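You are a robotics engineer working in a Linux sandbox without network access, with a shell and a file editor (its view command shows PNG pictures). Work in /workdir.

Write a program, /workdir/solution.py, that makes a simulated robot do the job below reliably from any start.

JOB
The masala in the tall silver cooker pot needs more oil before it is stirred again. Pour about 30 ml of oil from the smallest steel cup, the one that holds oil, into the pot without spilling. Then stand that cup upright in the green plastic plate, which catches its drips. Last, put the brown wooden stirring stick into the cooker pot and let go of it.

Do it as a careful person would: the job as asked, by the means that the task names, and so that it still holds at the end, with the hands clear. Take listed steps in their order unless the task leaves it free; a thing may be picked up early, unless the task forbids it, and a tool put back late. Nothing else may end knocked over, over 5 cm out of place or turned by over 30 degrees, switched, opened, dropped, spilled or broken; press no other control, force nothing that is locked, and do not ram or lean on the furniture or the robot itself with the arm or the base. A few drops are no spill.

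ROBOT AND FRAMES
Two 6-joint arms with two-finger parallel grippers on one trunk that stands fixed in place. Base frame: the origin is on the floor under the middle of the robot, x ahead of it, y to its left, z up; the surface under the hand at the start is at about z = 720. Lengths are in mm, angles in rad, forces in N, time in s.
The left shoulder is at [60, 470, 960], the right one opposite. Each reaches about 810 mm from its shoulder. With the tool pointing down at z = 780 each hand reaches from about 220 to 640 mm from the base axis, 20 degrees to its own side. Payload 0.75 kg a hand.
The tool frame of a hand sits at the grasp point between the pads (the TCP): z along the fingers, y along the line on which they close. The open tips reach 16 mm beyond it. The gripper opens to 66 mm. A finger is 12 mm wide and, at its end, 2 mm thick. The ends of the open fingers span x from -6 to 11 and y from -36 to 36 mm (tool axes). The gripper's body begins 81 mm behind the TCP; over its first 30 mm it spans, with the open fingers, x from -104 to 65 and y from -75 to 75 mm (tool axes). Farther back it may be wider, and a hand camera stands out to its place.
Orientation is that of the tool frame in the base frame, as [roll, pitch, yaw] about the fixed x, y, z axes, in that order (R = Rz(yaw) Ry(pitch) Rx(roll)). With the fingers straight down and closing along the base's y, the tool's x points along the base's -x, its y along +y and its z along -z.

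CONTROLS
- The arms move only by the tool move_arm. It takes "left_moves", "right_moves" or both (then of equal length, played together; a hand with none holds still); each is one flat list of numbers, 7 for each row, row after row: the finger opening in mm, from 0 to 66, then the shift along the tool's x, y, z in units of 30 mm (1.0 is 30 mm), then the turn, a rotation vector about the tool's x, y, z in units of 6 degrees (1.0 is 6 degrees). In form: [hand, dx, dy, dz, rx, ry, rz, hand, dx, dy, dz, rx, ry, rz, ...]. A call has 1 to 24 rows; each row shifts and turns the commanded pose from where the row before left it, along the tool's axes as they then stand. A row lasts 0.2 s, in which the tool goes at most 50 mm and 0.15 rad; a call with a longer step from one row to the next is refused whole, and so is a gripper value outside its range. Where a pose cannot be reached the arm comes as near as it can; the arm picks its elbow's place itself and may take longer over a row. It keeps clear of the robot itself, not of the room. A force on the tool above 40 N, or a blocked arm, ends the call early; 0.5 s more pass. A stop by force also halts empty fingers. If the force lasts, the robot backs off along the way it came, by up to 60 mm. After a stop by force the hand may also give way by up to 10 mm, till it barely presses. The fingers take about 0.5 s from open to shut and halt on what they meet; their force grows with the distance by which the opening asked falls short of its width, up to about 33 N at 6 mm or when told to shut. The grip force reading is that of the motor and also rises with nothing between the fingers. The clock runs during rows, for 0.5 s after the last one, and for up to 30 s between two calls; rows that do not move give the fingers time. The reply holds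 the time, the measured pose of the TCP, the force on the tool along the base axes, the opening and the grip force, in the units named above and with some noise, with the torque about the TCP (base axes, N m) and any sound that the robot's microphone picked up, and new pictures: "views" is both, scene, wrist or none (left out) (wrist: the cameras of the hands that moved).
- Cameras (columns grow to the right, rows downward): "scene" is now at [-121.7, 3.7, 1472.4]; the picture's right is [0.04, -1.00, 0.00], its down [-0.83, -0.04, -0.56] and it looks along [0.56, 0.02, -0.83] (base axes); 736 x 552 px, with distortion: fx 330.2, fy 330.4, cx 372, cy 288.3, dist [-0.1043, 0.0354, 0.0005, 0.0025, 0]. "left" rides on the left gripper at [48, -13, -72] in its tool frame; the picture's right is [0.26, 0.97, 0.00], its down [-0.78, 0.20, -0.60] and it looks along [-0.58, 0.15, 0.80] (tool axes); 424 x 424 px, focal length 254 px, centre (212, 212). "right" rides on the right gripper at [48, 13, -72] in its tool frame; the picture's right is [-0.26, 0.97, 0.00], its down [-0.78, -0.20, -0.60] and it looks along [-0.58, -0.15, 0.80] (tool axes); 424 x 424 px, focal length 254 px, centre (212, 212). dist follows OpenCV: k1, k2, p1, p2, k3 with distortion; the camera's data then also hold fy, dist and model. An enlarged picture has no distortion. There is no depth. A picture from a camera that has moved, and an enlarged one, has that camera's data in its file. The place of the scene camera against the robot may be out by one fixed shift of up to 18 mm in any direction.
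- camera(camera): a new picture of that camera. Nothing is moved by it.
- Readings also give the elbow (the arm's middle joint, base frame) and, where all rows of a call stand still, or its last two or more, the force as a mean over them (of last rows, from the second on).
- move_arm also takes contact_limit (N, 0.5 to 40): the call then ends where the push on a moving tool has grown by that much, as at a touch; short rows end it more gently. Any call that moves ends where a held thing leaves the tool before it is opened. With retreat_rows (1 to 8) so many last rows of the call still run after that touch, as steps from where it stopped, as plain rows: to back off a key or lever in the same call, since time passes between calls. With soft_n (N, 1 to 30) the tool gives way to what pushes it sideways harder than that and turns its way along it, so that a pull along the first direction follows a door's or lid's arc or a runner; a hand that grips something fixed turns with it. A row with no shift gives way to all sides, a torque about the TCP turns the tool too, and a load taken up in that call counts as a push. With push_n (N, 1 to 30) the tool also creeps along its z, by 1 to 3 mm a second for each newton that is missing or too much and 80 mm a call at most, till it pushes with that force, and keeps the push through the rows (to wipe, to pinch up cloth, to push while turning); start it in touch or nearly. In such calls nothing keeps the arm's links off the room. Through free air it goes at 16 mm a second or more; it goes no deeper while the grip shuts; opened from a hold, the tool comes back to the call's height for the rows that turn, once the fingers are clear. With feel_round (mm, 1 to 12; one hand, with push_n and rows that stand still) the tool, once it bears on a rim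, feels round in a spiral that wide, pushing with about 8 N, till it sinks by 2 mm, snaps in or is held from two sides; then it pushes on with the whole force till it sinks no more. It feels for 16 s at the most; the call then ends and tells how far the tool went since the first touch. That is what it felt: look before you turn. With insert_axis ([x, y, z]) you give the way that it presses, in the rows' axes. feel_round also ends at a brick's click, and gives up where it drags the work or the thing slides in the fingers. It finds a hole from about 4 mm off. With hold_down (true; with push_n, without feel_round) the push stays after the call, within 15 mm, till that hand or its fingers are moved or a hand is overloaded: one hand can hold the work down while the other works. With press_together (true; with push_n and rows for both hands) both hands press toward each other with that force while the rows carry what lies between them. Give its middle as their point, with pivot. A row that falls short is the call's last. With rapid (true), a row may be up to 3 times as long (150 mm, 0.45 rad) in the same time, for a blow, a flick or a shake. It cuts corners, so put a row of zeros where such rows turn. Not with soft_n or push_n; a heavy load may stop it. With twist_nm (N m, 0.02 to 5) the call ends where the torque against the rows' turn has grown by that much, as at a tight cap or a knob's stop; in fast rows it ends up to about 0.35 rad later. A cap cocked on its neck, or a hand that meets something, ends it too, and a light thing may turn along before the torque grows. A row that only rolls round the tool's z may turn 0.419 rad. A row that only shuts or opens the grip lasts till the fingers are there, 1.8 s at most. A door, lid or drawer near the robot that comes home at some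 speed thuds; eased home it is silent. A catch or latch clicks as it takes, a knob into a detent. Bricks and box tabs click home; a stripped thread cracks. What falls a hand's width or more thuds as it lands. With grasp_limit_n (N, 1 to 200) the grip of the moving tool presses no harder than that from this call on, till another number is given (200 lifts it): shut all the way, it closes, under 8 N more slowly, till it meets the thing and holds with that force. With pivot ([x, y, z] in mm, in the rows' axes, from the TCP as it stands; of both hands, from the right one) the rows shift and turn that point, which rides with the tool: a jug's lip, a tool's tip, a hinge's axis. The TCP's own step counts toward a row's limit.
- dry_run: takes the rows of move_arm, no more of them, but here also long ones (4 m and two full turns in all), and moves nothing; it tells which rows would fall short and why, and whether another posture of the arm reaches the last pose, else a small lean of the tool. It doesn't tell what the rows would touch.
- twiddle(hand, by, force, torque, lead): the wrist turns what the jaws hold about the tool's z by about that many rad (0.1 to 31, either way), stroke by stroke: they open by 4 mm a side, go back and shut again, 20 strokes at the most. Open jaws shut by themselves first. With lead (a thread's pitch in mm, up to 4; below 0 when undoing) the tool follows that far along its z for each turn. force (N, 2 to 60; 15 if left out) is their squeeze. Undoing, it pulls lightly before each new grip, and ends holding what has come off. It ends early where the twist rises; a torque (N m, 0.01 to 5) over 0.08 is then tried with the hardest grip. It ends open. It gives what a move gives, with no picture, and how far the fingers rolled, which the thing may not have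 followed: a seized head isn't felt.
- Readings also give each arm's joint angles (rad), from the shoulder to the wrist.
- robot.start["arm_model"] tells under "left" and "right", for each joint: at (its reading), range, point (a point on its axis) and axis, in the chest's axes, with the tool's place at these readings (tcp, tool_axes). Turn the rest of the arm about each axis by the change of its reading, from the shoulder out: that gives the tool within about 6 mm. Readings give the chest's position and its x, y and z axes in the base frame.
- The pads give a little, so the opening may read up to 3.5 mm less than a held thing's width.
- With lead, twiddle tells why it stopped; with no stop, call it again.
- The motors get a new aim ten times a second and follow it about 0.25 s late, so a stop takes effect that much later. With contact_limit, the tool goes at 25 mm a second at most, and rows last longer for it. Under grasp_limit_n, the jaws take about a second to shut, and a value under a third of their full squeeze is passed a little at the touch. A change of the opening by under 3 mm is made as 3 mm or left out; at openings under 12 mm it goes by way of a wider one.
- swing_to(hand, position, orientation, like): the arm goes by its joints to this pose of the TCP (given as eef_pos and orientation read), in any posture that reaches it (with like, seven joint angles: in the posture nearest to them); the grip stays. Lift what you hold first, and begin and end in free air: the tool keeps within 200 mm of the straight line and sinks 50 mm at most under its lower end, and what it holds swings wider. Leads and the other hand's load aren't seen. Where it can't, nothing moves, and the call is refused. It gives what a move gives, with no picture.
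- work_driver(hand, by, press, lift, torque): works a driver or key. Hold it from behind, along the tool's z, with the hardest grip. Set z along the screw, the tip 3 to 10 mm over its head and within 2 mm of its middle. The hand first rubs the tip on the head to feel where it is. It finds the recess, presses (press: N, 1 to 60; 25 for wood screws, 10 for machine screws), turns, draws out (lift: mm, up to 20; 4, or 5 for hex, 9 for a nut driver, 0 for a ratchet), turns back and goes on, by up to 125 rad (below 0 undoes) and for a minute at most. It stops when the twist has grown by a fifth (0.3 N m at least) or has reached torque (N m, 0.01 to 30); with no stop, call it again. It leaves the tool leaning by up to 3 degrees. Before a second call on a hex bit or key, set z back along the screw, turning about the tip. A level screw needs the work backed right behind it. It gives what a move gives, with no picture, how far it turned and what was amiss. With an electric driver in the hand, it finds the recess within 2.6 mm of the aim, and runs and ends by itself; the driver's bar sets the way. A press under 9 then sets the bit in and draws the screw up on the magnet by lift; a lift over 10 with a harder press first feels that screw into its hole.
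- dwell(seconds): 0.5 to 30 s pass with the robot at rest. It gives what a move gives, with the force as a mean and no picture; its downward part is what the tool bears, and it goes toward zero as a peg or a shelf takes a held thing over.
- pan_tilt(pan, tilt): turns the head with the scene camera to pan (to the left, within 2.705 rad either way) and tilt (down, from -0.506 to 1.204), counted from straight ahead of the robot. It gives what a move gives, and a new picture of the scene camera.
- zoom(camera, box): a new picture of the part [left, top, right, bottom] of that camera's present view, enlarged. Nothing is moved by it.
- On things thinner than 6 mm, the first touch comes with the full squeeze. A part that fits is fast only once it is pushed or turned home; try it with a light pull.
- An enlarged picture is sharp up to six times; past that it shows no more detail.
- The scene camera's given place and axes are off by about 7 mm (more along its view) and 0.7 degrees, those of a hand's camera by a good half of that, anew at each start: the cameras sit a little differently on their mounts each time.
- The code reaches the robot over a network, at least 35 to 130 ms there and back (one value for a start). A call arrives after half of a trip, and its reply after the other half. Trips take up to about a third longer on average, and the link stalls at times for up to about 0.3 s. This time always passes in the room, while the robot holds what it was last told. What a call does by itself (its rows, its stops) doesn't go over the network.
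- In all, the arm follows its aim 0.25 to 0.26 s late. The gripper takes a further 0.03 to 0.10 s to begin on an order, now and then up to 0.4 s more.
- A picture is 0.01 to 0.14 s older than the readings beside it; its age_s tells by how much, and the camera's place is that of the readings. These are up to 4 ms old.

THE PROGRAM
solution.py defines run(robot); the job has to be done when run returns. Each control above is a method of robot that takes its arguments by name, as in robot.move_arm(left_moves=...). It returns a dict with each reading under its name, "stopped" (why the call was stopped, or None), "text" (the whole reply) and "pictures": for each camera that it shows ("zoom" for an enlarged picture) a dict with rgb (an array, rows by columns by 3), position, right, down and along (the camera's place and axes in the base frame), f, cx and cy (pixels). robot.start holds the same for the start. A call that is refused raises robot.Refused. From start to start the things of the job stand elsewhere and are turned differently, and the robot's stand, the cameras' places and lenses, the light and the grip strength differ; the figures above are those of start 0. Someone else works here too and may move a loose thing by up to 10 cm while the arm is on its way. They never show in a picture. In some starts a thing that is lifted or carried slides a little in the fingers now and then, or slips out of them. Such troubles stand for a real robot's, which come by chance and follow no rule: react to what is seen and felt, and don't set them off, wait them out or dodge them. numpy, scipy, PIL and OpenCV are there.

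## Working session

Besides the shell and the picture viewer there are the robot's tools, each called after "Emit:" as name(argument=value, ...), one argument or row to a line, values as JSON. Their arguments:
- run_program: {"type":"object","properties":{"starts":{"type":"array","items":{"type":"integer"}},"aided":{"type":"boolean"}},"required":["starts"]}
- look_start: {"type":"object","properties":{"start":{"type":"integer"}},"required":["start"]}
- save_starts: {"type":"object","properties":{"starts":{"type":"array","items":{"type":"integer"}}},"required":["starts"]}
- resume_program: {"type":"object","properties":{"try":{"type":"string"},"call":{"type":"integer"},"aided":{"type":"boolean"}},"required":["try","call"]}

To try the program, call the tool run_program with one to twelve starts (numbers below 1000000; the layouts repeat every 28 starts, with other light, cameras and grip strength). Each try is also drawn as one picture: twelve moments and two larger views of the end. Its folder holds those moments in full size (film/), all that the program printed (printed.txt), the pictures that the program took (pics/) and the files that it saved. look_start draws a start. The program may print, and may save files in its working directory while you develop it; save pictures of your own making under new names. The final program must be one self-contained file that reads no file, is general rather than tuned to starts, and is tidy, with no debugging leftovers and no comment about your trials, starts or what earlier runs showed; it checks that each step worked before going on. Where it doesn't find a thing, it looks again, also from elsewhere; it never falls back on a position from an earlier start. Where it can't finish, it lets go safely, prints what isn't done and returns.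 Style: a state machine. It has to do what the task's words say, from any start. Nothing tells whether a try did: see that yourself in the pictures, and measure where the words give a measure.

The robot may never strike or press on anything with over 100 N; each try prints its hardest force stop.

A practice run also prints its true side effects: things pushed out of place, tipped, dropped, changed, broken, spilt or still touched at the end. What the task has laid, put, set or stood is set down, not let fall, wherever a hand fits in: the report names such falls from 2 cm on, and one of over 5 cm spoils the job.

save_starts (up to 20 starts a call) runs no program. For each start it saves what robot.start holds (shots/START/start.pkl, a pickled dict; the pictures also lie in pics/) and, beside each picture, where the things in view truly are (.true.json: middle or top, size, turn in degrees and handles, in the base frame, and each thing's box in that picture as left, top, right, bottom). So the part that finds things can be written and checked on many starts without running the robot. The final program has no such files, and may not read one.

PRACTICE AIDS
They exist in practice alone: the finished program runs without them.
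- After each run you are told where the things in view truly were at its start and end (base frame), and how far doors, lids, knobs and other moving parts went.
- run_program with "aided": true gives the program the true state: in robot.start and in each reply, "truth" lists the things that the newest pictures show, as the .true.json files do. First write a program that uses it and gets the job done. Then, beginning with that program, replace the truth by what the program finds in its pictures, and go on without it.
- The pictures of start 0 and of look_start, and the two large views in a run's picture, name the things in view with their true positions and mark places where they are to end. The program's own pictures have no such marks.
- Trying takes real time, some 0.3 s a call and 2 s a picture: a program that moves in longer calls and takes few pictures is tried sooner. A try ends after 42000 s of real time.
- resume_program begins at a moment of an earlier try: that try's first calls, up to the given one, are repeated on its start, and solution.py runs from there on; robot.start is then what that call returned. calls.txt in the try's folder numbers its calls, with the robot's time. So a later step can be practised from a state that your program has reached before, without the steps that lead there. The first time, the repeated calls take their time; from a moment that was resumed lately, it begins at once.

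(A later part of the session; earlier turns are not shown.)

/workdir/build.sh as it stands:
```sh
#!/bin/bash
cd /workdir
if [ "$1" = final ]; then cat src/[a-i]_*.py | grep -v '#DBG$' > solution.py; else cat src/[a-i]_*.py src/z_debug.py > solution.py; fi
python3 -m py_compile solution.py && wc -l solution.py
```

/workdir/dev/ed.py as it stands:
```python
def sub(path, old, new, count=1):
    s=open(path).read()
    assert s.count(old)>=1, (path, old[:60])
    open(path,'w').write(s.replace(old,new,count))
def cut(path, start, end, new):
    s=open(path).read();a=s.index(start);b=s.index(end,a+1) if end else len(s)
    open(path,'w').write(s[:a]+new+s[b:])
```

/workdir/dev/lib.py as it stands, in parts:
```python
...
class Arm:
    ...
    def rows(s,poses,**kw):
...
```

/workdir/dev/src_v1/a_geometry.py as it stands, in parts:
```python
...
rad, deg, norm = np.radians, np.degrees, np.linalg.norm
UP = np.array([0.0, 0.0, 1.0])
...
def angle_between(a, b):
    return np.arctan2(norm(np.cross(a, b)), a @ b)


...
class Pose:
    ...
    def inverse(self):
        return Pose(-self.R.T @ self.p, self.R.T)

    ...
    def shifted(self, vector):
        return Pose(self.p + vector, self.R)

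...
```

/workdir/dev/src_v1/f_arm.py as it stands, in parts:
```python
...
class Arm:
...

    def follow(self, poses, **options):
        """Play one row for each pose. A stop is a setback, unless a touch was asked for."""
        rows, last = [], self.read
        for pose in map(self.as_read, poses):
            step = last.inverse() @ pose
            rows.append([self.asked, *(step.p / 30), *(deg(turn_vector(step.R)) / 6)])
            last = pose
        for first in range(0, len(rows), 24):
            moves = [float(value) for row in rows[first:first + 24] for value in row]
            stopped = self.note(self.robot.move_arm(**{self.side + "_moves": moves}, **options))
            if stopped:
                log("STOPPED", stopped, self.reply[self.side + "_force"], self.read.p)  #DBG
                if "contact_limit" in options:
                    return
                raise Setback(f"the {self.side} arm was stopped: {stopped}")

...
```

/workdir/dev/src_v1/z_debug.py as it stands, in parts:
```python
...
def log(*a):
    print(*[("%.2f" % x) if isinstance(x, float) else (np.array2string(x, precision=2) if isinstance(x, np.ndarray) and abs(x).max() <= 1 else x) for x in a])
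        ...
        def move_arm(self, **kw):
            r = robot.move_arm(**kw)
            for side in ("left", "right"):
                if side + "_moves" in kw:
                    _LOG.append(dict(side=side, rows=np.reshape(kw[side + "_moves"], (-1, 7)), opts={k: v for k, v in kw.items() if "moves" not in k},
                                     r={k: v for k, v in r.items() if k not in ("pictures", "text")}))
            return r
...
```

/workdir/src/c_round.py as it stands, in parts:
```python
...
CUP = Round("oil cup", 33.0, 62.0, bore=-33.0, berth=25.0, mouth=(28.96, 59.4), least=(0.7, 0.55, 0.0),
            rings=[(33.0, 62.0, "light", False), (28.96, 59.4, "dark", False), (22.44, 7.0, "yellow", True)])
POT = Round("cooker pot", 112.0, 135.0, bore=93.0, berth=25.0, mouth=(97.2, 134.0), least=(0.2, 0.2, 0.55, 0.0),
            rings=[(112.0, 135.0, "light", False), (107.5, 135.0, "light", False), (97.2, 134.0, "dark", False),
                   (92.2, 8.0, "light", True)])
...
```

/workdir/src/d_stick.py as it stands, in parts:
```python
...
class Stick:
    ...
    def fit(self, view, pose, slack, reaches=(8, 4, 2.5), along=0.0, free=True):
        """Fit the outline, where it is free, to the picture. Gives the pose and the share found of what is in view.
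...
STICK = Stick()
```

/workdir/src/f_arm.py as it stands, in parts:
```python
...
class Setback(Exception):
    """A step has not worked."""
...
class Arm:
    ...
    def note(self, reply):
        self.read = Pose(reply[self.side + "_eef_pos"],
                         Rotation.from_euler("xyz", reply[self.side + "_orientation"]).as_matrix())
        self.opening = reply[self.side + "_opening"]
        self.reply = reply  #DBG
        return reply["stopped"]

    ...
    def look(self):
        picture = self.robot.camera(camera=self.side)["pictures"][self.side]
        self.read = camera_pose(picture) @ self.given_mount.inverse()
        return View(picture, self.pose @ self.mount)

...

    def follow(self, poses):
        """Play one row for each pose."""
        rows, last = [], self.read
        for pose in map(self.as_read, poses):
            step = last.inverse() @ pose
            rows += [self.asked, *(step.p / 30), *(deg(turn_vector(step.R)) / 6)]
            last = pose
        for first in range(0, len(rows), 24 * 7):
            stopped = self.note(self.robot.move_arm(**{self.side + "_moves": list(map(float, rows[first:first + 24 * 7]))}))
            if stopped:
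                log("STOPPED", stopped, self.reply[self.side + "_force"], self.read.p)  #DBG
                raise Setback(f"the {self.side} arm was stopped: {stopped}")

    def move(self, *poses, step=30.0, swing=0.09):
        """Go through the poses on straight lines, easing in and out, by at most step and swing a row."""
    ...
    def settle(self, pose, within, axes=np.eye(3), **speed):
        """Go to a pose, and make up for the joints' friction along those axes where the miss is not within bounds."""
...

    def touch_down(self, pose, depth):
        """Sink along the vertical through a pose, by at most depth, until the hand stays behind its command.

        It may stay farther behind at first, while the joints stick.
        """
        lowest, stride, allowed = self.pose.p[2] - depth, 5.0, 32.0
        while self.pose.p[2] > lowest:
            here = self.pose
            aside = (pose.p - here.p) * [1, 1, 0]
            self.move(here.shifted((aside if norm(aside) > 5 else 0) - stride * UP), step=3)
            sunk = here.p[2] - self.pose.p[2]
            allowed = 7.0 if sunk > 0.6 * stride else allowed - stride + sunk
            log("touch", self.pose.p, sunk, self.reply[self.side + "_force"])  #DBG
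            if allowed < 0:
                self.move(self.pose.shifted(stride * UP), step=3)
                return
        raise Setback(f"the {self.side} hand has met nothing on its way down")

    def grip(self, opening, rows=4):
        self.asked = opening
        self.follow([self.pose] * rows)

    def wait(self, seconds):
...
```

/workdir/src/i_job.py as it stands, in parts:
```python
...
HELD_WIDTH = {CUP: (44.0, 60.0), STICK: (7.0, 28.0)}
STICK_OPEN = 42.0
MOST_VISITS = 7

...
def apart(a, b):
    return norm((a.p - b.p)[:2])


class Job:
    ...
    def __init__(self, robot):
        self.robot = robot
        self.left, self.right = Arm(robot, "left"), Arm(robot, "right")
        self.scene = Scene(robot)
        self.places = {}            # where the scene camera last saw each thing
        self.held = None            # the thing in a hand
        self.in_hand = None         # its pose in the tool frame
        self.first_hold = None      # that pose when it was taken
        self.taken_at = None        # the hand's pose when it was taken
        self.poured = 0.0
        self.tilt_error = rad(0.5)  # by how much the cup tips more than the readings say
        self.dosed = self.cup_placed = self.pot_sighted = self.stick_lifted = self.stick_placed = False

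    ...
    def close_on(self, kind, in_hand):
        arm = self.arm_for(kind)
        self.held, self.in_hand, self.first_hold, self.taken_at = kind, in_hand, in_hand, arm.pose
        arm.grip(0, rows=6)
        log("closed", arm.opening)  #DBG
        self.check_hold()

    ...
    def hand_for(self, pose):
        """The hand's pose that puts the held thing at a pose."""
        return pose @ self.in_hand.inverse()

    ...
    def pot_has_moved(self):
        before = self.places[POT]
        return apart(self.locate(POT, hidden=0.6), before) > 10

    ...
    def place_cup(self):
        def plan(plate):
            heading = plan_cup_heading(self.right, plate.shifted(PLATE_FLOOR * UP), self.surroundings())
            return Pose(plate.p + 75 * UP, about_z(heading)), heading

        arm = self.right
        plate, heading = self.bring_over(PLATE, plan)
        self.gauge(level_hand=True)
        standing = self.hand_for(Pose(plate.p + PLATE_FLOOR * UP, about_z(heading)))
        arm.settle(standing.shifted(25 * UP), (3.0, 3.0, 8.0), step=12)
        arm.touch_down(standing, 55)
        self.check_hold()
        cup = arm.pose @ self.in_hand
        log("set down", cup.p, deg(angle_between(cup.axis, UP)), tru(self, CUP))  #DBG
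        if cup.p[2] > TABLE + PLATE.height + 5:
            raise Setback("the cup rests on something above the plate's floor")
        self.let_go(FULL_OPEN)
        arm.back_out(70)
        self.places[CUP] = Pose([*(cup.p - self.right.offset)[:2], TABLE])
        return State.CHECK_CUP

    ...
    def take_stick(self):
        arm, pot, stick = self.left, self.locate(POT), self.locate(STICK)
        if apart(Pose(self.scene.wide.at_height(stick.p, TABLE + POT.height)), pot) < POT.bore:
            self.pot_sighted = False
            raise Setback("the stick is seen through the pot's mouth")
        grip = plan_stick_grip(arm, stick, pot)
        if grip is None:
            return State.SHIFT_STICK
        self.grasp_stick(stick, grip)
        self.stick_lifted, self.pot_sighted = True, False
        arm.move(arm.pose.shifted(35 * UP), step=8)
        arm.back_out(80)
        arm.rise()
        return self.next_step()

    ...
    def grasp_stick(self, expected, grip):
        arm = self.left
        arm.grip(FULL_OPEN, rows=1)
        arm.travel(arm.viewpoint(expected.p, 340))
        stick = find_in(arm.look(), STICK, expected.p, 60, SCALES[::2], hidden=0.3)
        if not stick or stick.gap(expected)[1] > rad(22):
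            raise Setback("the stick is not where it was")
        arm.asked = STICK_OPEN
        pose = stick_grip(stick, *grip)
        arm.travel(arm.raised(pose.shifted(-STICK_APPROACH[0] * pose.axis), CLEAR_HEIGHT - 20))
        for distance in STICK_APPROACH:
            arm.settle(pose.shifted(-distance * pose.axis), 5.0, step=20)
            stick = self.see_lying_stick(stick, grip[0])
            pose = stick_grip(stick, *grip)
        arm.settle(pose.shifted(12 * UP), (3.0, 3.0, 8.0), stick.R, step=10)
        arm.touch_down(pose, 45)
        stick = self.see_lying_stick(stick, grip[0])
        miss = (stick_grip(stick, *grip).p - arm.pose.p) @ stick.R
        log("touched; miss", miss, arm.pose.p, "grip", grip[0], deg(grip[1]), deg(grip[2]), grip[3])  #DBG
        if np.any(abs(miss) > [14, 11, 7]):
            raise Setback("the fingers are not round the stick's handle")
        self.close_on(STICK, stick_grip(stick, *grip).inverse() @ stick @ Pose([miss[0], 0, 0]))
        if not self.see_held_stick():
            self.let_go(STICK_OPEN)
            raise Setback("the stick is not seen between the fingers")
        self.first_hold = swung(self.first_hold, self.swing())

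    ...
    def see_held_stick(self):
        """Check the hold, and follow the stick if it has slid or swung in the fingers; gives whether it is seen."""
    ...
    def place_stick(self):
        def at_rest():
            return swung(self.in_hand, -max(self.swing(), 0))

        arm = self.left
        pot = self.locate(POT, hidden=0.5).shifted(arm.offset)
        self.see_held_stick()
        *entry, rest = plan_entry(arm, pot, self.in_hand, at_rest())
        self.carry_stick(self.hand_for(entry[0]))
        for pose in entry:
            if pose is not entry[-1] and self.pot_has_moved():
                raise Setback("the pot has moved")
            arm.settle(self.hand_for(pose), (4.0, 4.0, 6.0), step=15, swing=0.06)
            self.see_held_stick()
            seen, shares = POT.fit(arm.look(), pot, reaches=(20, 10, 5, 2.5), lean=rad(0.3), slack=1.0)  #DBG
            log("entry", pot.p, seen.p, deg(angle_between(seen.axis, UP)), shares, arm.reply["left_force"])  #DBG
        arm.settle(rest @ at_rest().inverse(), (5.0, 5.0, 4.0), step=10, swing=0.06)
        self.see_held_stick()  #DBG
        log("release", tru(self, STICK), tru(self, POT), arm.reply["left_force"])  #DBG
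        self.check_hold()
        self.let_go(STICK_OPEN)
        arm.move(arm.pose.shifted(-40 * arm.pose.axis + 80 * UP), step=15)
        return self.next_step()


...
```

View /tmp/h2.png

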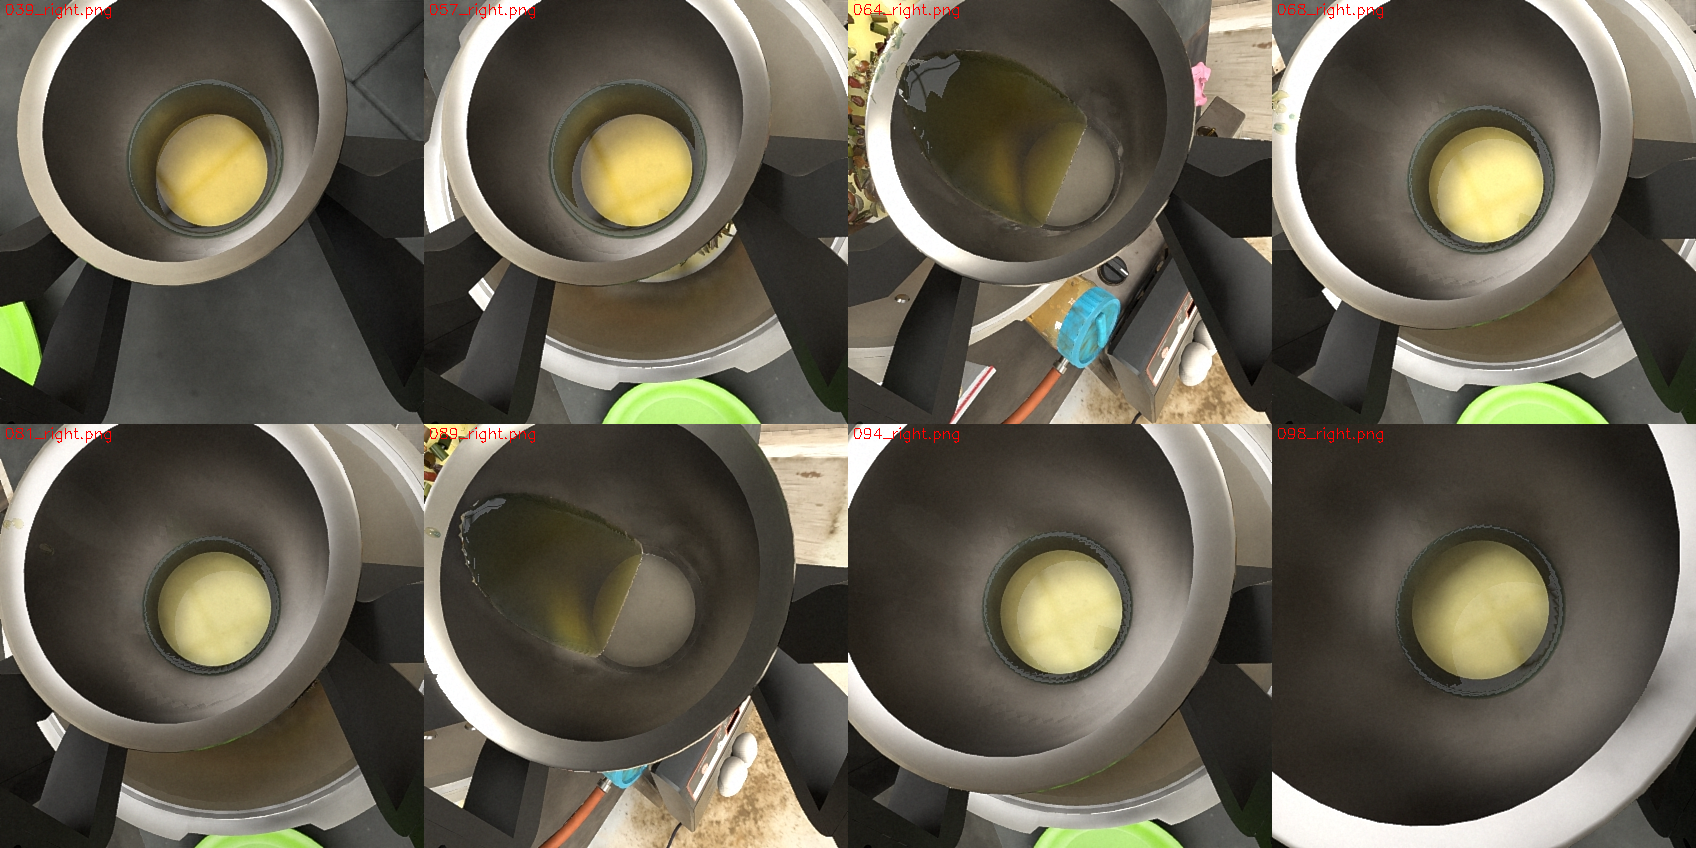

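```bash
cd /workdir && for r in 010_start0 011_start4 012_start4 011_start22 012_start22 012_start11; do echo $r; grep "held cup\|^=====\|tipped" runs/$r/printed.txt | sed -n '/TAKE_CUP/,/CHECK_CUP/p' | sed 's/held cup.*open//; s/tipped.*/T/; s/===== //' | awk '{k=$0; printf "%s | ", k} END{print ""}' | sed 's/  */ /g' | cut -c1-900; done
```

```text
010_start0
TAKE_CUP 6.30 | 51.40 [ 1.4 -0.1 2.1] [-0.66 -0.24 -0.01] | 51.40 [ 1.4 -0.1 2.1] [-0.62 -0.21 -0.01] | 51.40 [ 1.2 -0.1 2.1] [-0.71 -0.02 -0.01] | POUR 60.00 | 51.40 [ 1.6 -0.6 2.1] [-1.3 -0.6 -0. ] | 51.40 [ 1.6 -0.4 2.1] [-1. -0.54 -0.01] | 51.40 [ 1.6 -0.4 2.1] [-1. -0.6 -0. ] | 51.40 [ 1.2 -0.7 2.2] [-1.3 -0. -0. ] | 51.40 [ 1.6 -0. 2.1] [-0.51 -0.54 -0.01] | T | 51.40 [ 1.6 -0.1 2.1] [-0.56 -0.49 -0.01] | 51.40 [1.4 0.1 2.1] [-0.28 -0.23 -0.01] | 51.10 [1.5 0.2 2.2] [-0.09 -0.51 -0.01] | T | 51.10 [ 1.6 -0.1 2.1] [-0.59 -0.49 -0.01] | PLACE_CUP 118.60 | 51.10 [1.6 0. 2.1] [-0.48 -0.51 -0.01] | 51.10 [1.6 0. 2.1] [-0.43 -0.42 -0.01] | CHECK_CUP 142.80 | 
011_start4
TAKE_CUP 6.40 | 50.90 [-1. 2.2 0.8] [-0.17 0.01 0.12] | 50.90 [-1.2 2.3 0.8] [0.06 0.27 0.12] | 50.90 [-1. 2.3 0.8] [0.12 0.06 0.12] | POUR 37.80 | 50.60 [-2. 2.2 2.2] [0.4 2.5 0.1] | 50.60 [-2.1 2.4 2.2] [0.7 2.6 0.1] | 50.60 [-1.9 2.4 2.1] [0.6 2.3 0.1] | 50.60 [-2.6 2.4 2.3] [0.8 3.3 0.1] | 50.60 [-2.2 2.4 2.3] [0.8 2.8 0.1] | T | 50.60 [-2.2 2.5 2.2] [0.8 2.8 0.1] | 50.60 [-2.3 2.4 2.3] [0.7 2.9 0.1] | 50.60 [-2.2 2.4 2.3] [0.7 2.7 0.1] | T | 50.60 [-2.2 2.5 2.2] [0.8 2.8 0.1] | PLACE_CUP 96.30 | 50.20 [-5.2 2.5 4.7] [0.9 7.2 0.1] | 50.20 [-5.1 2.5 4.6] [0.9 7.1 0.1] | 50.20 [-5.1 2.5 4.6] [0.9 7.1 0.1] | CHECK_CUP 123.50 | 
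012_start4
TAKE_CUP 6.30 | 51.40 [-1.1 2.3 -0.3] [ 0.06 0.27 -0.17] | 51.10 [-1.2 2.4 -0.3] [ 0.22 0.4 -0.17] | 50.60 [-2.3 2.6 1.9] [ 0.9 1.4 -0.2] | POUR 34.80 | 50.60 [-1.9 2.2 1.8] [ 0.29 0.77 -0.17] | 50.60 [-2.1 2.5 1.9] [ 0.7 1.1 -0.2] | 50.60 [-1.8 2.4 1.8] [ 0.61 0.75 -0.18] | 50.60 [-2.4 2.4 1.9] [ 0.7 1.5 -0.2] | 50.60 [-2.3 2.4 2. ] [ 0.8 1.4 -0.2] | T | 50.60 [-2.3 2.5 1.9] [ 0.8 1.4 -0.2] | 50.60 [-2.4 2.6 1.9] [ 1. 1.6 -0.2] | 50.60 [-2.3 2.5 2. ] [ 0.8 1.4 -0.2] | T | 50.60 [-2.2 2.5 1.9] [ 0.8 1.4 -0.2] | PLACE_CUP 94.10 | 50.40 [-4.7 2.5 3.9] [ 0.9 5.2 -0.1] | 50.40 [-4.7 2.5 3.9] [ 0.9 5.2 -0.1] | 50.40 [-4.7 2.5 3.9] [ 0.9 5.2 -0.1] | CHECK_CUP 125.70 | 
011_start22
TAKE_CUP 5.80 | 52.20 [-0.64 -0.29 0.86] [-0.1 -0.13 -0.19] | 52.20 [-0.6 -0.26 0.87] [-0.09 -0.28 -0.19] | 52.20 [-0.48 -0.16 0.85] [ 0.06 -0.42 -0.19] | POUR 65.60 | 52.20 [-0.15 -0.39 0.83] [-0.22 -0.88 -0.19] | 52.20 [-0.21 -0.11 0.82] [ 0.15 -0.79 -0.19] | 52.20 [-1.1 -0. 0.9] [ 0.31 0.4 -0.19] | 52.10 [-0.56 0.38 0.82] [ 0.76 -0.3 -0.18] | T | 52.10 [-0.58 -0.24 0.91] [-0. -0.34 -0.19] | 52.10 [-0.87 0.34 0.86] [ 0.76 0.15 -0.19] | 52.00 [-0.65 0.12 0.9 ] [ 0.46 -0.23 -0.19] | T | 52.00 [-0.62 -0.2 0.93] [ 0.09 -0.28 -0.19] | PLACE_CUP 120.50 | 52.00 [-0.56 -0.24 0.92] [ 0.07 -0.31 -0.19] | 52.00 [-0.67 -0.2 0.93] [ 0.13 -0.18 -0.19] | CHECK_CUP 143.50 | 
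012_start22
TAKE_CUP 5.70 | 52.30 [-2.5 -0.1 1.3] [ 0.01 0.19 -0.1 ] | 52.30 [-2.4 -0. 1.4] [ 0.08 -0.15 -0.1 ] | 52.30 [-2.2 0.1 1.3] [ 0.29 -0.39 -0.1 ] | POUR 32.30 | 52.30 [-2. -0.2 1.3] [-0.13 -0.73 -0.1 ] | 52.30 [-2.1 -0. 1.3] [ 0.13 -0.68 -0.1 ] | 52.30 [-2.5 0.4 1.3] [ 0.73 0.02 -0.1 ] | 52.20 [-2.4 0.4 1.3] [ 0.63 -0.26 -0.1 ] | T | 52.20 [-2.4 -0.1 1.4] [ 0.04 -0.24 -0.1 ] | 52.20 [-2.6 0.5 1.3] [ 0.82 0.15 -0.1 ] | 52.20 [-2.5 0.7 1.4] [ 1.1 -0.1 -0.1] | T | 52.20 [-2.4 -0.1 1.4] [ 0.08 -0.21 -0.1 ] | PLACE_CUP 88.40 | 52.20 [-2.4 -0.1 1.4] [ 0.07 -0.22 -0.1 ] | 52.20 [-2.5 -0.1 1.4] [ 0.12 -0.09 -0.1 ] | CHECK_CUP 116.30 | 
012_start11
TAKE_CUP 6.30 | 51.20 [-2.3 3.3 -1.8] [-0.27 0.51 -0.14] | 50.80 [-2.4 3.2 -1.6] [-0.71 0.29 -0.14] | 50.80 [-2.3 3. -1.6] [-0.94 0.26 -0.14] | POUR 38.30 | 50.80 [-1.9 2.5 -1.6] [-1.7 -0.4 -0.1] | 50.00 [-5.1 2.7 -1. ] [-2. 1.9 -0.2] | 50.00 [-4.9 2.7 -1. ] [-2. 1.7 -0.2] | 50.00 [-5.1 3.1 -1. ] [-1.4 2.1 -0.2] | 49.50 [-6.5 2.5 1.3] [-2.9 3. -0.2] | T | 49.00 [-8.7 3.3 3. ] [-1.2 5.6 -0.3] | 49.00 [-8.3 3. 3. ] [-1.6 5.2 -0.3] | 49.00 [-8.7 3.1 3.1] [-1.4 5.6 -0.3] | T | 49.00 [-8.6 3.1 3. ] [-1.4 5.5 -0.3] | PLACE_CUP 101.90 | 48.80 [-9.3 3.2 3.9] [-1.3 8.2 -0.3] | 48.80 [-9.3 3.2 3.9] [-1.3 8.2 -0.3] | 48.80 [-9.3 3.2 3.9] [-1.3 8.2 -0.3] | RECOVER 124.90 | 48.80 [-9.2 3.1 3.9] [-1.5 8.1 -0.3] | SURVEY 129.70 | PLACE_CUP 129.70 | 48.80 [-9.1 3.1 3.9] [-1.4 8.1 -0.3] | 48.80 [-9.1 3.1 3.9] [-1.4 8. -0.3] | RECOVER 151.20 | 48.30 [-8.8 3.2 7.5] [-1.5 8.9 -0.3] | SURVEY 156.00 | PLACE_C
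```

```bash
cd /workdir && python3 - <<'E'
exec(open('dev/ed.py').read())
p='src/f_arm.py'
cut(p,'    def touch_down','    def grip','''    def touch_down(self, pose, depth):
        """Sink along the vertical through a pose, by at most depth, until something bears the hand.

        The joints' friction reads as a force too, so the force is taken against what was read while sinking freely.
        """
        lowest, stride, behind, free = self.pose.p[2] - depth, 3.0, 0.0, []
        while self.pose.p[2] > lowest:
            here = self.pose
            aside = (pose.p - here.p) * [1, 1, 0]
            self.move(here.shifted((aside if norm(aside) > 5 else 0) - stride * UP), step=3)
            sunk = here.p[2] - self.pose.p[2]
            log("touch", self.pose.p, sunk, self.reply[self.side + "_force"])  #DBG
            behind = max(behind + stride - sunk, 0)
            if sunk > 0.8 * stride and self.force[2] < 20:
                behind = 0.0
                free.append(self.force[2])
            elif self.force[2] > (np.median(free) + 7 if free else 19) or behind > (12 if free else 35):
                self.move(self.pose.shifted(min(behind / 2, stride) * UP), step=3)
                return
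        raise Setback(f"the {self.side} hand has met nothing on its way down")

''')
sub(p,'''        self.opening = reply[self.side + "_opening"]
''','''        self.opening, self.force = reply[self.side + "_opening"], reply[self.side + "_force"]
''')
sub(p,"    def follow(self, poses):","    def follow(self, poses, **options):")
sub(p,'''            stopped = self.note(self.robot.move_arm(**{self.side + "_moves": list(map(float, rows[first:first + 24 * 7]))}))
''','''            moves = [float(value) for value in rows[first:first + 24 * 7]]
            stopped = self.note(self.robot.move_arm(**{self.side + "_moves": moves}, **options))
''')
sub(p,'''    def grip(self, opening, rows=4):
        self.asked = opening
        self.follow([self.pose] * rows)
''','''    def grip(self, opening, rows, squeeze=200.0):
        self.asked = opening
        self.follow([self.pose] * rows, grasp_limit_n=squeeze)
''')
p='src/i_job.py'
sub(p,"STICK_OPEN = 42.0\n","SQUEEZE = {CUP: 12.0, STICK: 200.0}\nSTICK_OPEN = 42.0\n")
sub(p,"arm.grip(0, rows=6)","arm.grip(0, rows=8, squeeze=SQUEEZE[kind])")
sub(p,'''        self.stick_lifted, self.pot_sighted = True, False
        arm.move(arm.pose.shifted(35''','''        arm.move(arm.pose.shifted(35''')
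sub(p,'''        self.close_on(STICK, stick_grip''','''        self.stick_handled, self.pot_sighted = True, False
        self.close_on(STICK, stick_grip''')
s=open(p).read().replace('stick_lifted','stick_handled');open(p,'w').write(s)
cut(p,'        for pose in entry:','        self.see_held_stick()  #DBG','''        arm.settle(self.hand_for(entry[0]), 5.0, step=15)
        if self.pot_has_moved():
            raise Setback("the pot has moved")
        rim, shares = POT.fit(arm.look(), pot, reaches=(20, 10, 5, 2.5), lean=rad(0.3), slack=1.0)
        trusted = shares[2] > 0.08 and apart(rim, pot) < 22 and angle_between(rim.axis, UP) < rad(2.5)
        correction = 0.7 * (rim.p - pot.p) * [1, 1, 0] * trusted
        log("entry", pot.p, rim.p, deg(angle_between(rim.axis, UP)), shares, correction)  #DBG
        for pose in entry[1:]:
            self.see_held_stick()
            arm.settle(self.hand_for(pose.shifted(correction)), (4.0, 4.0, 6.0), step=15, swing=0.06)
        self.see_held_stick()
        arm.settle(rest.shifted(correction) @ at_rest().inverse(), (5.0, 5.0, 4.0), step=10, swing=0.06)
''')
sub(p,"arm.settle(standing.shifted(25 * UP), (3.0, 3.0, 8.0), step=12)","arm.settle(standing.shifted(22 * UP), (3.0, 3.0, 8.0), step=12)")
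E
./build.sh; cat > dev/cupslip.sh <<'E'
#!/bin/bash
for r in "$@"; do echo $r; grep "held cup\|^=====\|tipped" runs/$r/printed.txt | sed -n '/TAKE_CUP/,/LOOK_IN/p' | python3 -c "
import sys,re
last=None
for l in sys.stdin:
    if l.startswith('held'):
        v=[float(x) for x in re.findall(r'-?\d+\.?\d*(?:e-?\d+)?',l.split('open')[1])]
        if last is None or abs(v[1]-last[1])+abs(v[3]-last[3])>1.5: print('(o%.1f x%.1f z%.1f p%.1f)'%(v[0],v[1],v[3],v[5]),end=' ');last=v
    elif l.startswith('tipped'): print('T',end=' ')
    else: print(l.split()[1],l.split()[2][:-3],end=' ')
print()"; done
E
chmod +x dev/cupslip.sh
```

```text
1527 solution.py
```

Emit:
run_program(
  starts=[1,11,4],
  aided=true,
)

```text
start 1: the program ran to its end; ended at 235 s after 175 calls; force stops 0; side effects: none; picture: runs/013_start1/film.png
truly, at the start (base frame, mm): small oil cup middle [542.0, -240.0, 751.0], turned -28.0 degrees; pressure cooker pot middle [453.0, 22.0, 788.0], turned -88.0 degrees; green plastic plate middle [372.0, -218.0, 729.0], turned -98.0 degrees; wooden stirring stick middle [365.0, 427.0, 724.0], turned 119.0 degrees
truly, at the end (base frame, mm): small oil cup middle [369.0, -225.0, 755.0], turned -16.0 degrees; pressure cooker pot middle [453.0, 22.0, 788.0], turned -88.0 degrees; green plastic plate middle [371.0, -229.0, 729.0], turned -100.0 degrees; wooden stirring stick middle [451.0, 20.0, 767.0], turned -47.0 degrees
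truly, parts that move: power key slides from 0 (shut) to 2 (open) mm: -0 at the start, -0 to -0 on the way, -0 at the end; black gas knob turns from 0 (shut) to 160 (open) degrees: 0 at the start, 0 to 0 on the way, 0 at the end; plus key slides from 0 (shut) to 2 (open) mm: -0 at the start, -0 to -0 on the way, -0 at the end; matchbox tray slides from 0 (shut) to 36 (open) mm: 0 at the start, 0 to 0 on the way, 0 at the end
 miss [-2.1 -2.5  0.5] [420.  466.3 735.7] grip 68 0.00 0.00 1
closed 16.20
held stick 1.00 [68.8 -0.2 -0.6] swing -1.46 world [446.1 398.7 724.8] -1.36 16.20 TRUE [451.0, 398.0, 725.0] yaw 116.0 tilt 0 z [720.0, 729.0]
===== PLACE_STICK 206.00
cooker pot recognise [464.2  15.5 720. ] 0.20 [0.5  0.47 0.96 0.2 ]
locate cooker pot [464.3  16.  720. ] TRUE [453.0, 22.0, 788.0] yaw -88.0 tilt 0 z [720.0, 855.0]
held stick 1.00 [69.  -0.2 -0.9] swing -0.57 world [441.8 400.8 929.2] -1.10 16.00 TRUE [447.0, 399.0, 927.0] yaw 115.0 tilt 2 z [922.0, 933.0]
plan lay the stick into the pot ease 0.94 cost 0.00
held stick 1.00 [69.  -0.2 -0.8] swing -0.52 world [441.9 400.8 929.4] -1.06 16.00 TRUE [447.0, 399.0, 927.0] yaw 115.0 tilt 2 z [922.0, 933.0]
held stick 0.96 [69.8 -0.1 -0.6] swing 1.59 world [453.1  20.9 975.2] 42.36 16.00 TRUE [451.0, 21.0, 973.0] yaw -49.0 tilt 44 z [900.0, 1046.0]
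cooker pot recognise [464.3  15.5 720. ] 0.20 [0.47 0.47 0.93 0.21]
locate cooker pot [464.3  16.  720. ] TRUE [453.0, 22.0, 788.0] yaw -88.0 tilt 0 z [720.0, 855.0]
entry [450.6  20.8 718.6] [457.6  25.4 718.8] 0.04 [0.1  0.04 0.06 0.  ] [0. 0. 0.]
held stick 0.96 [70.6 -0.  -0.7] swing 2.65 world [451.3  19.  950.6] 41.65 16.00 TRUE [449.0, 19.0, 950.0] yaw -48.0 tilt 43 z [879.0, 1021.0]
held stick 0.98 [70.4  0.  -0.7] swing 2.17 world [451.1  20.3 873.3] 39.85 16.00 TRUE [449.0, 20.0, 872.0] yaw -46.0 tilt 41 z [803.0, 942.0]
held stick 0.98 [70.3 -0.  -0.7] swing 2.44 world [450.3  22.9 815.7] 36.34 16.00 TRUE [448.0, 24.0, 815.0] yaw -46.0 tilt 37 z [750.0, 880.0]
held stick 0.94 [70.8 -0.  -0.7] swing -0.39 world [450.7  21.  779.3] 30.81 16.00 TRUE [448.0, 22.0, 780.0] yaw -47.0 tilt 31 z [724.0, 835.0]
release TRUE [448.0, 22.0, 780.0] yaw -47.0 tilt 31 z [724.0, 835.0] TRUE [453.0, 22.0, 788.0] yaw -88.0 tilt 0 z [720.0, 855.0] [-14.9, 17.7, 3.7]
===== LOOK_IN_POT 227.40
cooker pot recognise [464.1  15.5 720. ] 0.20 [0.4  0.42 0.84 0.17]
locate cooker pot [464.2  16.  720. ] TRUE [453.0, 22.0, 788.0] yaw -88.0 tilt 0 z [720.0, 855.0]
cooker pot recognise [450.5  22.4 719.3] 0.05 [0.5  0.49 0.94 0.58]
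pot [450.6  22.1 719.4] [0.5  0.49 0.94 0.58] lean [-0.61  0.2   0.  ] TRUE [453.0, 22.0, 788.0] yaw -88.0 tilt 0 z [720.0, 855.0]
stick in pot 0.25
cooker pot recognise [464.2  15.5 720. ] 0.21 [0.5  0.47 0.96 0.19]
locate cooker pot [464.3  16.  720. ] TRUE [453.0, 22.0, 788.0] yaw -88.0 tilt 0 z [720.0, 855.0]
Poured about 29.5 ml of oil into the pot.
The job is done.

start 11: the program ran to its end; ended at 234 s after 161 calls; force stops 0; side effects: none; picture: runs/013_start11/film.png
truly, at the start (base frame, mm): small oil cup middle [490.0, -304.0, 751.0], turned -153.0 degrees; pressure cooker pot middle [379.0, 48.0, 788.0], turned 56.0 degrees; green plastic plate middle [304.0, -283.0, 729.0], turned -23.0 degrees; wooden stirring stick middle [463.0, 254.0, 724.0], turned -166.0 degrees; blue jar lid middle [648.0, -39.0, 838.0], turned -90.0 degrees; eggshell half middle [579.0, 9.0, 732.0], turned -150.0 degrees
truly, at the end (base frame, mm): small oil cup middle [287.0, -283.0, 755.0], turned -145.0 degrees; pressure cooker pot middle [379.0, 48.0, 788.0], turned 56.0 degrees; green plastic plate middle [308.0, -287.0, 729.0], turned -24.0 degrees; wooden stirring stick middle [388.0, 53.0, 772.0], turned -55.0 degrees
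truly, parts that move: black gas knob turns from 0 (shut) to 160 (open) degrees: 0 at the start, 0 to 0 on the way, 0 at the end; power key slides from 0 (shut) to 2 (open) mm: -0 at the start, -0 to -0 on the way, -0 at the end; plus key slides from 0 (shut) to 2 (open) mm: -0 at the start, -0 to -0 on the way, -0 at the end; minus key slides from 0 (shut) to 2 (open) mm: -0 at the start, -0 to -0 on the way, -0 at the end; matchbox tray slides from 0 (shut) to 36 (open) mm: 0 at the start, 0 to 0 on the way, 0 at the end
ed; miss [ 2.  -3.7 -0.2] [395.9 230.9 740.1] grip 68 0.00 10.00 1
closed 16.30
held stick 1.00 [65.  0. -1.] swing -0.54 world [461.7 246.2 725.9] 0.16 16.30 TRUE [463.0, 253.0, 726.0] yaw -165.0 tilt 11 z [719.0, 734.0]
===== PLACE_STICK 203.20
cooker pot recognise [378.4  50.7 715.4] 0.14 [0.51 0.46 0.9  0.38]
locate cooker pot [375.   50.5 720. ] TRUE [379.0, 48.0, 788.0] yaw 56.0 tilt 0 z [720.0, 855.0]
held stick 1.00 [64.8  0.3 -1.6] swing -2.24 world [453.1 261.1 928.7] -0.70 16.30 TRUE [454.0, 264.0, 926.0] yaw -167.0 tilt 10 z [919.0, 934.0]
plan lay the stick into the pot ease 0.34 cost 0.00
held stick 0.98 [65.   0.4 -1.7] swing -2.15 world [453.4 261.  929.1] -0.63 16.30 TRUE [454.0, 264.0, 926.0] yaw -167.0 tilt 10 z [919.0, 934.0]
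held stick 0.94 [64.6  0.2 -0.8] swing -1.64 world [381.6  50.5 982. ] 41.57 16.30 TRUE [388.0, 60.0, 976.0] yaw -57.0 tilt 45 z [903.0, 1049.0]
cooker pot recognise [378.4  50.7 715.3] 0.12 [0.48 0.44 0.9  0.37]
locate cooker pot [375.   50.5 720. ] TRUE [379.0, 48.0, 788.0] yaw 56.0 tilt 0 z [720.0, 855.0]
entry [380.2  44.8 718.6] [369.3  37.  724.4] 0.01 [0.08 0.01 0.02 0.  ] [-0. -0.  0.]
held stick 0.94 [65.3  0.1 -0.8] swing -0.75 world [381.   40.  945.3] 41.87 16.30 TRUE [387.0, 49.0, 941.0] yaw -55.0 tilt 44 z [868.0, 1013.0]
held stick 0.88 [64.7  0.1 -0.8] swing -1.60 world [380.6  45.  874. ] 39.33 16.30 TRUE [389.0, 55.0, 869.0] yaw -54.0 tilt 43 z [798.0, 940.0]
held stick 0.96 [64.8  0.2 -0.9] swing -1.78 world [380.2  45.3 819.1] 36.44 16.30 TRUE [389.0, 56.0, 814.0] yaw -55.0 tilt 40 z [747.0, 881.0]
held stick 0.96 [65.7  0.  -0.4] swing -3.65 world [380.6  45.5 779.6] 29.51 16.30 TRUE [386.0, 56.0, 778.0] yaw -54.0 tilt 31 z [723.0, 832.0]
release TRUE [386.0, 56.0, 778.0] yaw -54.0 tilt 31 z [723.0, 832.0] TRUE [379.0, 48.0, 788.0] yaw 56.0 tilt 0 z [720.0, 855.0] [-7.4, 12.5, 6.1]
===== LOOK_IN_POT 224.90
cooker pot recognise [378.6  50.8 715.2] 0.05 [0.44 0.41 0.82 0.34]
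locate cooker pot [374.8  50.5 720. ] TRUE [379.0, 48.0, 788.0] yaw 56.0 tilt 0 z [720.0, 855.0]
cooker pot recognise [379.2  44.3 719.2] 0.19 [0.47 0.47 0.89 0.7 ]
pot [380.2  44.9 719.2] [0.47 0.47 0.89 0.7 ] lean [0.2 2.5 0. ] TRUE [379.0, 48.0, 788.0] yaw 56.0 tilt 0 z [720.0, 855.0]
stick in pot 0.27
cooker pot recognise [378.3  50.8 715.3] 0.13 [0.5  0.46 0.93 0.34]
locate cooker pot [374.9  50.5 720. ] TRUE [379.0, 48.0, 788.0] yaw 56.0 tilt 0 z [720.0, 855.0]
Poured about 29.9 ml of oil into the pot.
The job is done.

start 4: the program ran to its end; ended at 244 s after 174 calls; force stops 0; side effects: none; picture: runs/013_start4/film.png
truly, at the start (base frame, mm): small oil cup middle [526.0, -281.0, 751.0], turned -5.0 degrees; pressure cooker pot middle [423.0, 109.0, 788.0], turned -98.0 degrees; green plastic plate middle [382.0, -319.0, 729.0], turned -79.0 degrees; wooden stirring stick middle [458.0, 508.0, 724.0], turned 120.0 degrees
truly, at the end (base frame, mm): small oil cup middle [369.0, -329.0, 755.0], turned 1.0 degrees; pressure cooker pot middle [423.0, 109.0, 788.0], turned -98.0 degrees; green plastic plate middle [379.0, -331.0, 729.0], turned -81.0 degrees; wooden stirring stick middle [423.0, 108.0, 768.0], turned -46.0 degrees
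truly, parts that move: black gas knob turns from 0 (shut) to 160 (open) degrees: 0 at the start, 0 to 0 on the way, 0 at the end; power key slides from 0 (shut) to 2 (open) mm: -0 at the start, -0 to -0 on the way, -0 at the end; plus key slides from 0 (shut) to 2 (open) mm: -0 at the start, -0 to -0 on the way, -0 at the end; matchbox tray slides from 0 (shut) to 36 (open) mm: 0 at the start, 0 to 0 on the way, 0 at the end; brass gas spindle turns from 0 (shut) to 160 (open) degrees: 0 at the start, 0 to 0 on the way, 0 at the end; minus key slides from 0 (shut) to 2 (open) mm: -0 at the start, -0 to -0 on the way, -0 at the end
 -2.8  0.2] [378.5 526.7 737.8] grip 68 6.00 0.00 1
closed 16.30
held stick 1.00 [65.  -0.1 -0.3] swing -3.20 world [426.1 476.2 728.9] -3.50 16.30 TRUE [421.0, 470.0, 725.0] yaw 128.0 tilt 1 z [720.0, 729.0]
===== PLACE_STICK 215.70
cooker pot recognise [414.8 114.1 719.6] 0.15 [0.49 0.52 0.92 0.08]
locate cooker pot [414.8 113.9 720. ] TRUE [423.0, 109.0, 788.0] yaw -98.0 tilt 0 z [720.0, 855.0]
held stick 0.94 [65.3 -0.1 -0.6] swing -0.61 world [412.2 480.  931.2] -3.21 16.30 TRUE [409.0, 483.0, 923.0] yaw 131.0 tilt 3 z [914.0, 932.0]
plan lay the stick into the pot ease 1.00 cost 0.00
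held stick 0.92 [64.8 -0.  -0.3] swing -1.16 world [412.  480.5 931.9] -3.76 16.30 TRUE [409.0, 483.0, 923.0] yaw 131.0 tilt 3 z [914.0, 932.0]
held stick 0.94 [66.   0.2 -0.1] swing 1.00 world [420.6 114.  967.5] 40.90 16.30 TRUE [417.0, 109.0, 967.0] yaw -46.0 tilt 41 z [899.0, 1036.0]
cooker pot recognise [415.  114.  719.5] 0.13 [0.5  0.49 0.91 0.18]
locate cooker pot [414.8 114.  720. ] TRUE [423.0, 109.0, 788.0] yaw -98.0 tilt 0 z [720.0, 855.0]
entry [418.5 109.3 718.5] [430.6 116.2 720.2] 0.18 [0.08 0.13 0.18 0.  ] [8.4 4.8 0. ]
held stick 0.92 [65.9  0.2  0.1] swing 0.99 world [422.2 106.6 950.7] 40.68 16.30 TRUE [418.0, 102.0, 950.0] yaw -46.0 tilt 40 z [881.0, 1018.0]
held stick 0.94 [66.2  0.2 -0.1] swing 1.26 world [427.  112.9 873.1] 40.62 16.30 TRUE [421.0, 107.0, 873.0] yaw -45.0 tilt 40 z [805.0, 941.0]
held stick 0.96 [66.7  0.3 -0.4] swing 1.86 world [425.6 117.1 817.7] 37.22 16.30 TRUE [420.0, 111.0, 819.0] yaw -46.0 tilt 36 z [756.0, 882.0]
held stick 0.96 [66.5  0.1  0. ] swing 0.23 world [427.4 115.9 775.5] 31.09 16.30 TRUE [421.0, 110.0, 777.0] yaw -46.0 tilt 29 z [724.0, 830.0]
release TRUE [421.0, 110.0, 777.0] yaw -46.0 tilt 29 z [724.0, 830.0] TRUE [423.0, 109.0, 788.0] yaw -98.0 tilt 0 z [720.0, 855.0] [-11.0, 10.2, 4.6]
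===== LOOK_IN_POT 237.40
cooker pot recognise [415.1 113.9 719.5] 0.10 [0.43 0.48 0.82 0.16]
locate cooker pot [414.8 113.9 720. ] TRUE [423.0, 109.0, 788.0] yaw -98.0 tilt 0 z [720.0, 855.0]
cooker pot recognise [420.2 107.5 720.3] 0.34 [0.47 0.44 0.93 0.81]
pot [419.  109.1 720. ] [0.47 0.44 0.93 0.82] lean [ 3.2 -2.8  0. ] TRUE [423.0, 109.0, 788.0] yaw -98.0 tilt 0 z [720.0, 855.0]
stick in pot 0.29
cooker pot recognise [414.9 113.9 719.6] 0.15 [0.47 0.52 0.93 0.12]
locate cooker pot [414.9 113.9 720. ] TRUE [423.0, 109.0, 788.0] yaw -98.0 tilt 0 z [720.0, 855.0]
Poured about 30.4 ml of oil into the pot.
The job is done.
```

```bash
cd /workdir && ls && wc -l src/* && cat build.sh && ls runs | tail -20 && dev/cupslip.sh 013_start1 013_start11 013_start4
```

```text
__pycache__
build.sh
dev
pics
runs
shots
solution.py
src
start0
  107 src/a_geometry.py
   89 src/b_pictures.py
  124 src/c_round.py
  143 src/d_stick.py
   67 src/e_oil.py
  280 src/f_arm.py
   57 src/g_scene.py
  130 src/h_plans.py
  494 src/i_job.py
   36 src/z_debug.py
 1527 total
#!/bin/bash
cd /workdir
if [ "$1" = final ]; then cat src/[a-i]_*.py | grep -v '#DBG$' > solution.py; else cat src/[a-i]_*.py src/z_debug.py > solution.py; fi
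python3 -m py_compile solution.py && wc -l solution.py
004_start0
005_start0
006_start0
007_start0
008_start0
009_start1
009_start22
009_start5
009_start7
010_start0
011_start20
011_start22
011_start4
012_start1
012_start11
012_start22
012_start4
013_start1
013_start11
013_start4
013_start1
TAKE_CUP 6 (o53.1 x0.6 z3.9 p-0.4) POUR 44 (o52.7 x-0.6 z4.2 p-0.7) T T PLACE_CUP 100 (o51.8 x-2.6 z3.8 p-0.7) CHECK_CUP 131 LOOK_IN_POT 137 
013_start11
TAKE_CUP 6 (o51.9 x-1.5 z-1.3 p0.4) (o50.8 x-3.2 z-0.7 p0.9) POUR 34 T T T PLACE_CUP 114 CHECK_CUP 145 LOOK_IN_POT 152 
013_start4
TAKE_CUP 6 (o51.4 x-0.7 z2.1 p0.2) (o53.3 x-4.5 z-12.2 p2.7) POUR 35 T T PLACE_CUP 96 CHECK_CUP 137 LOOK_IN_POT 144 
```

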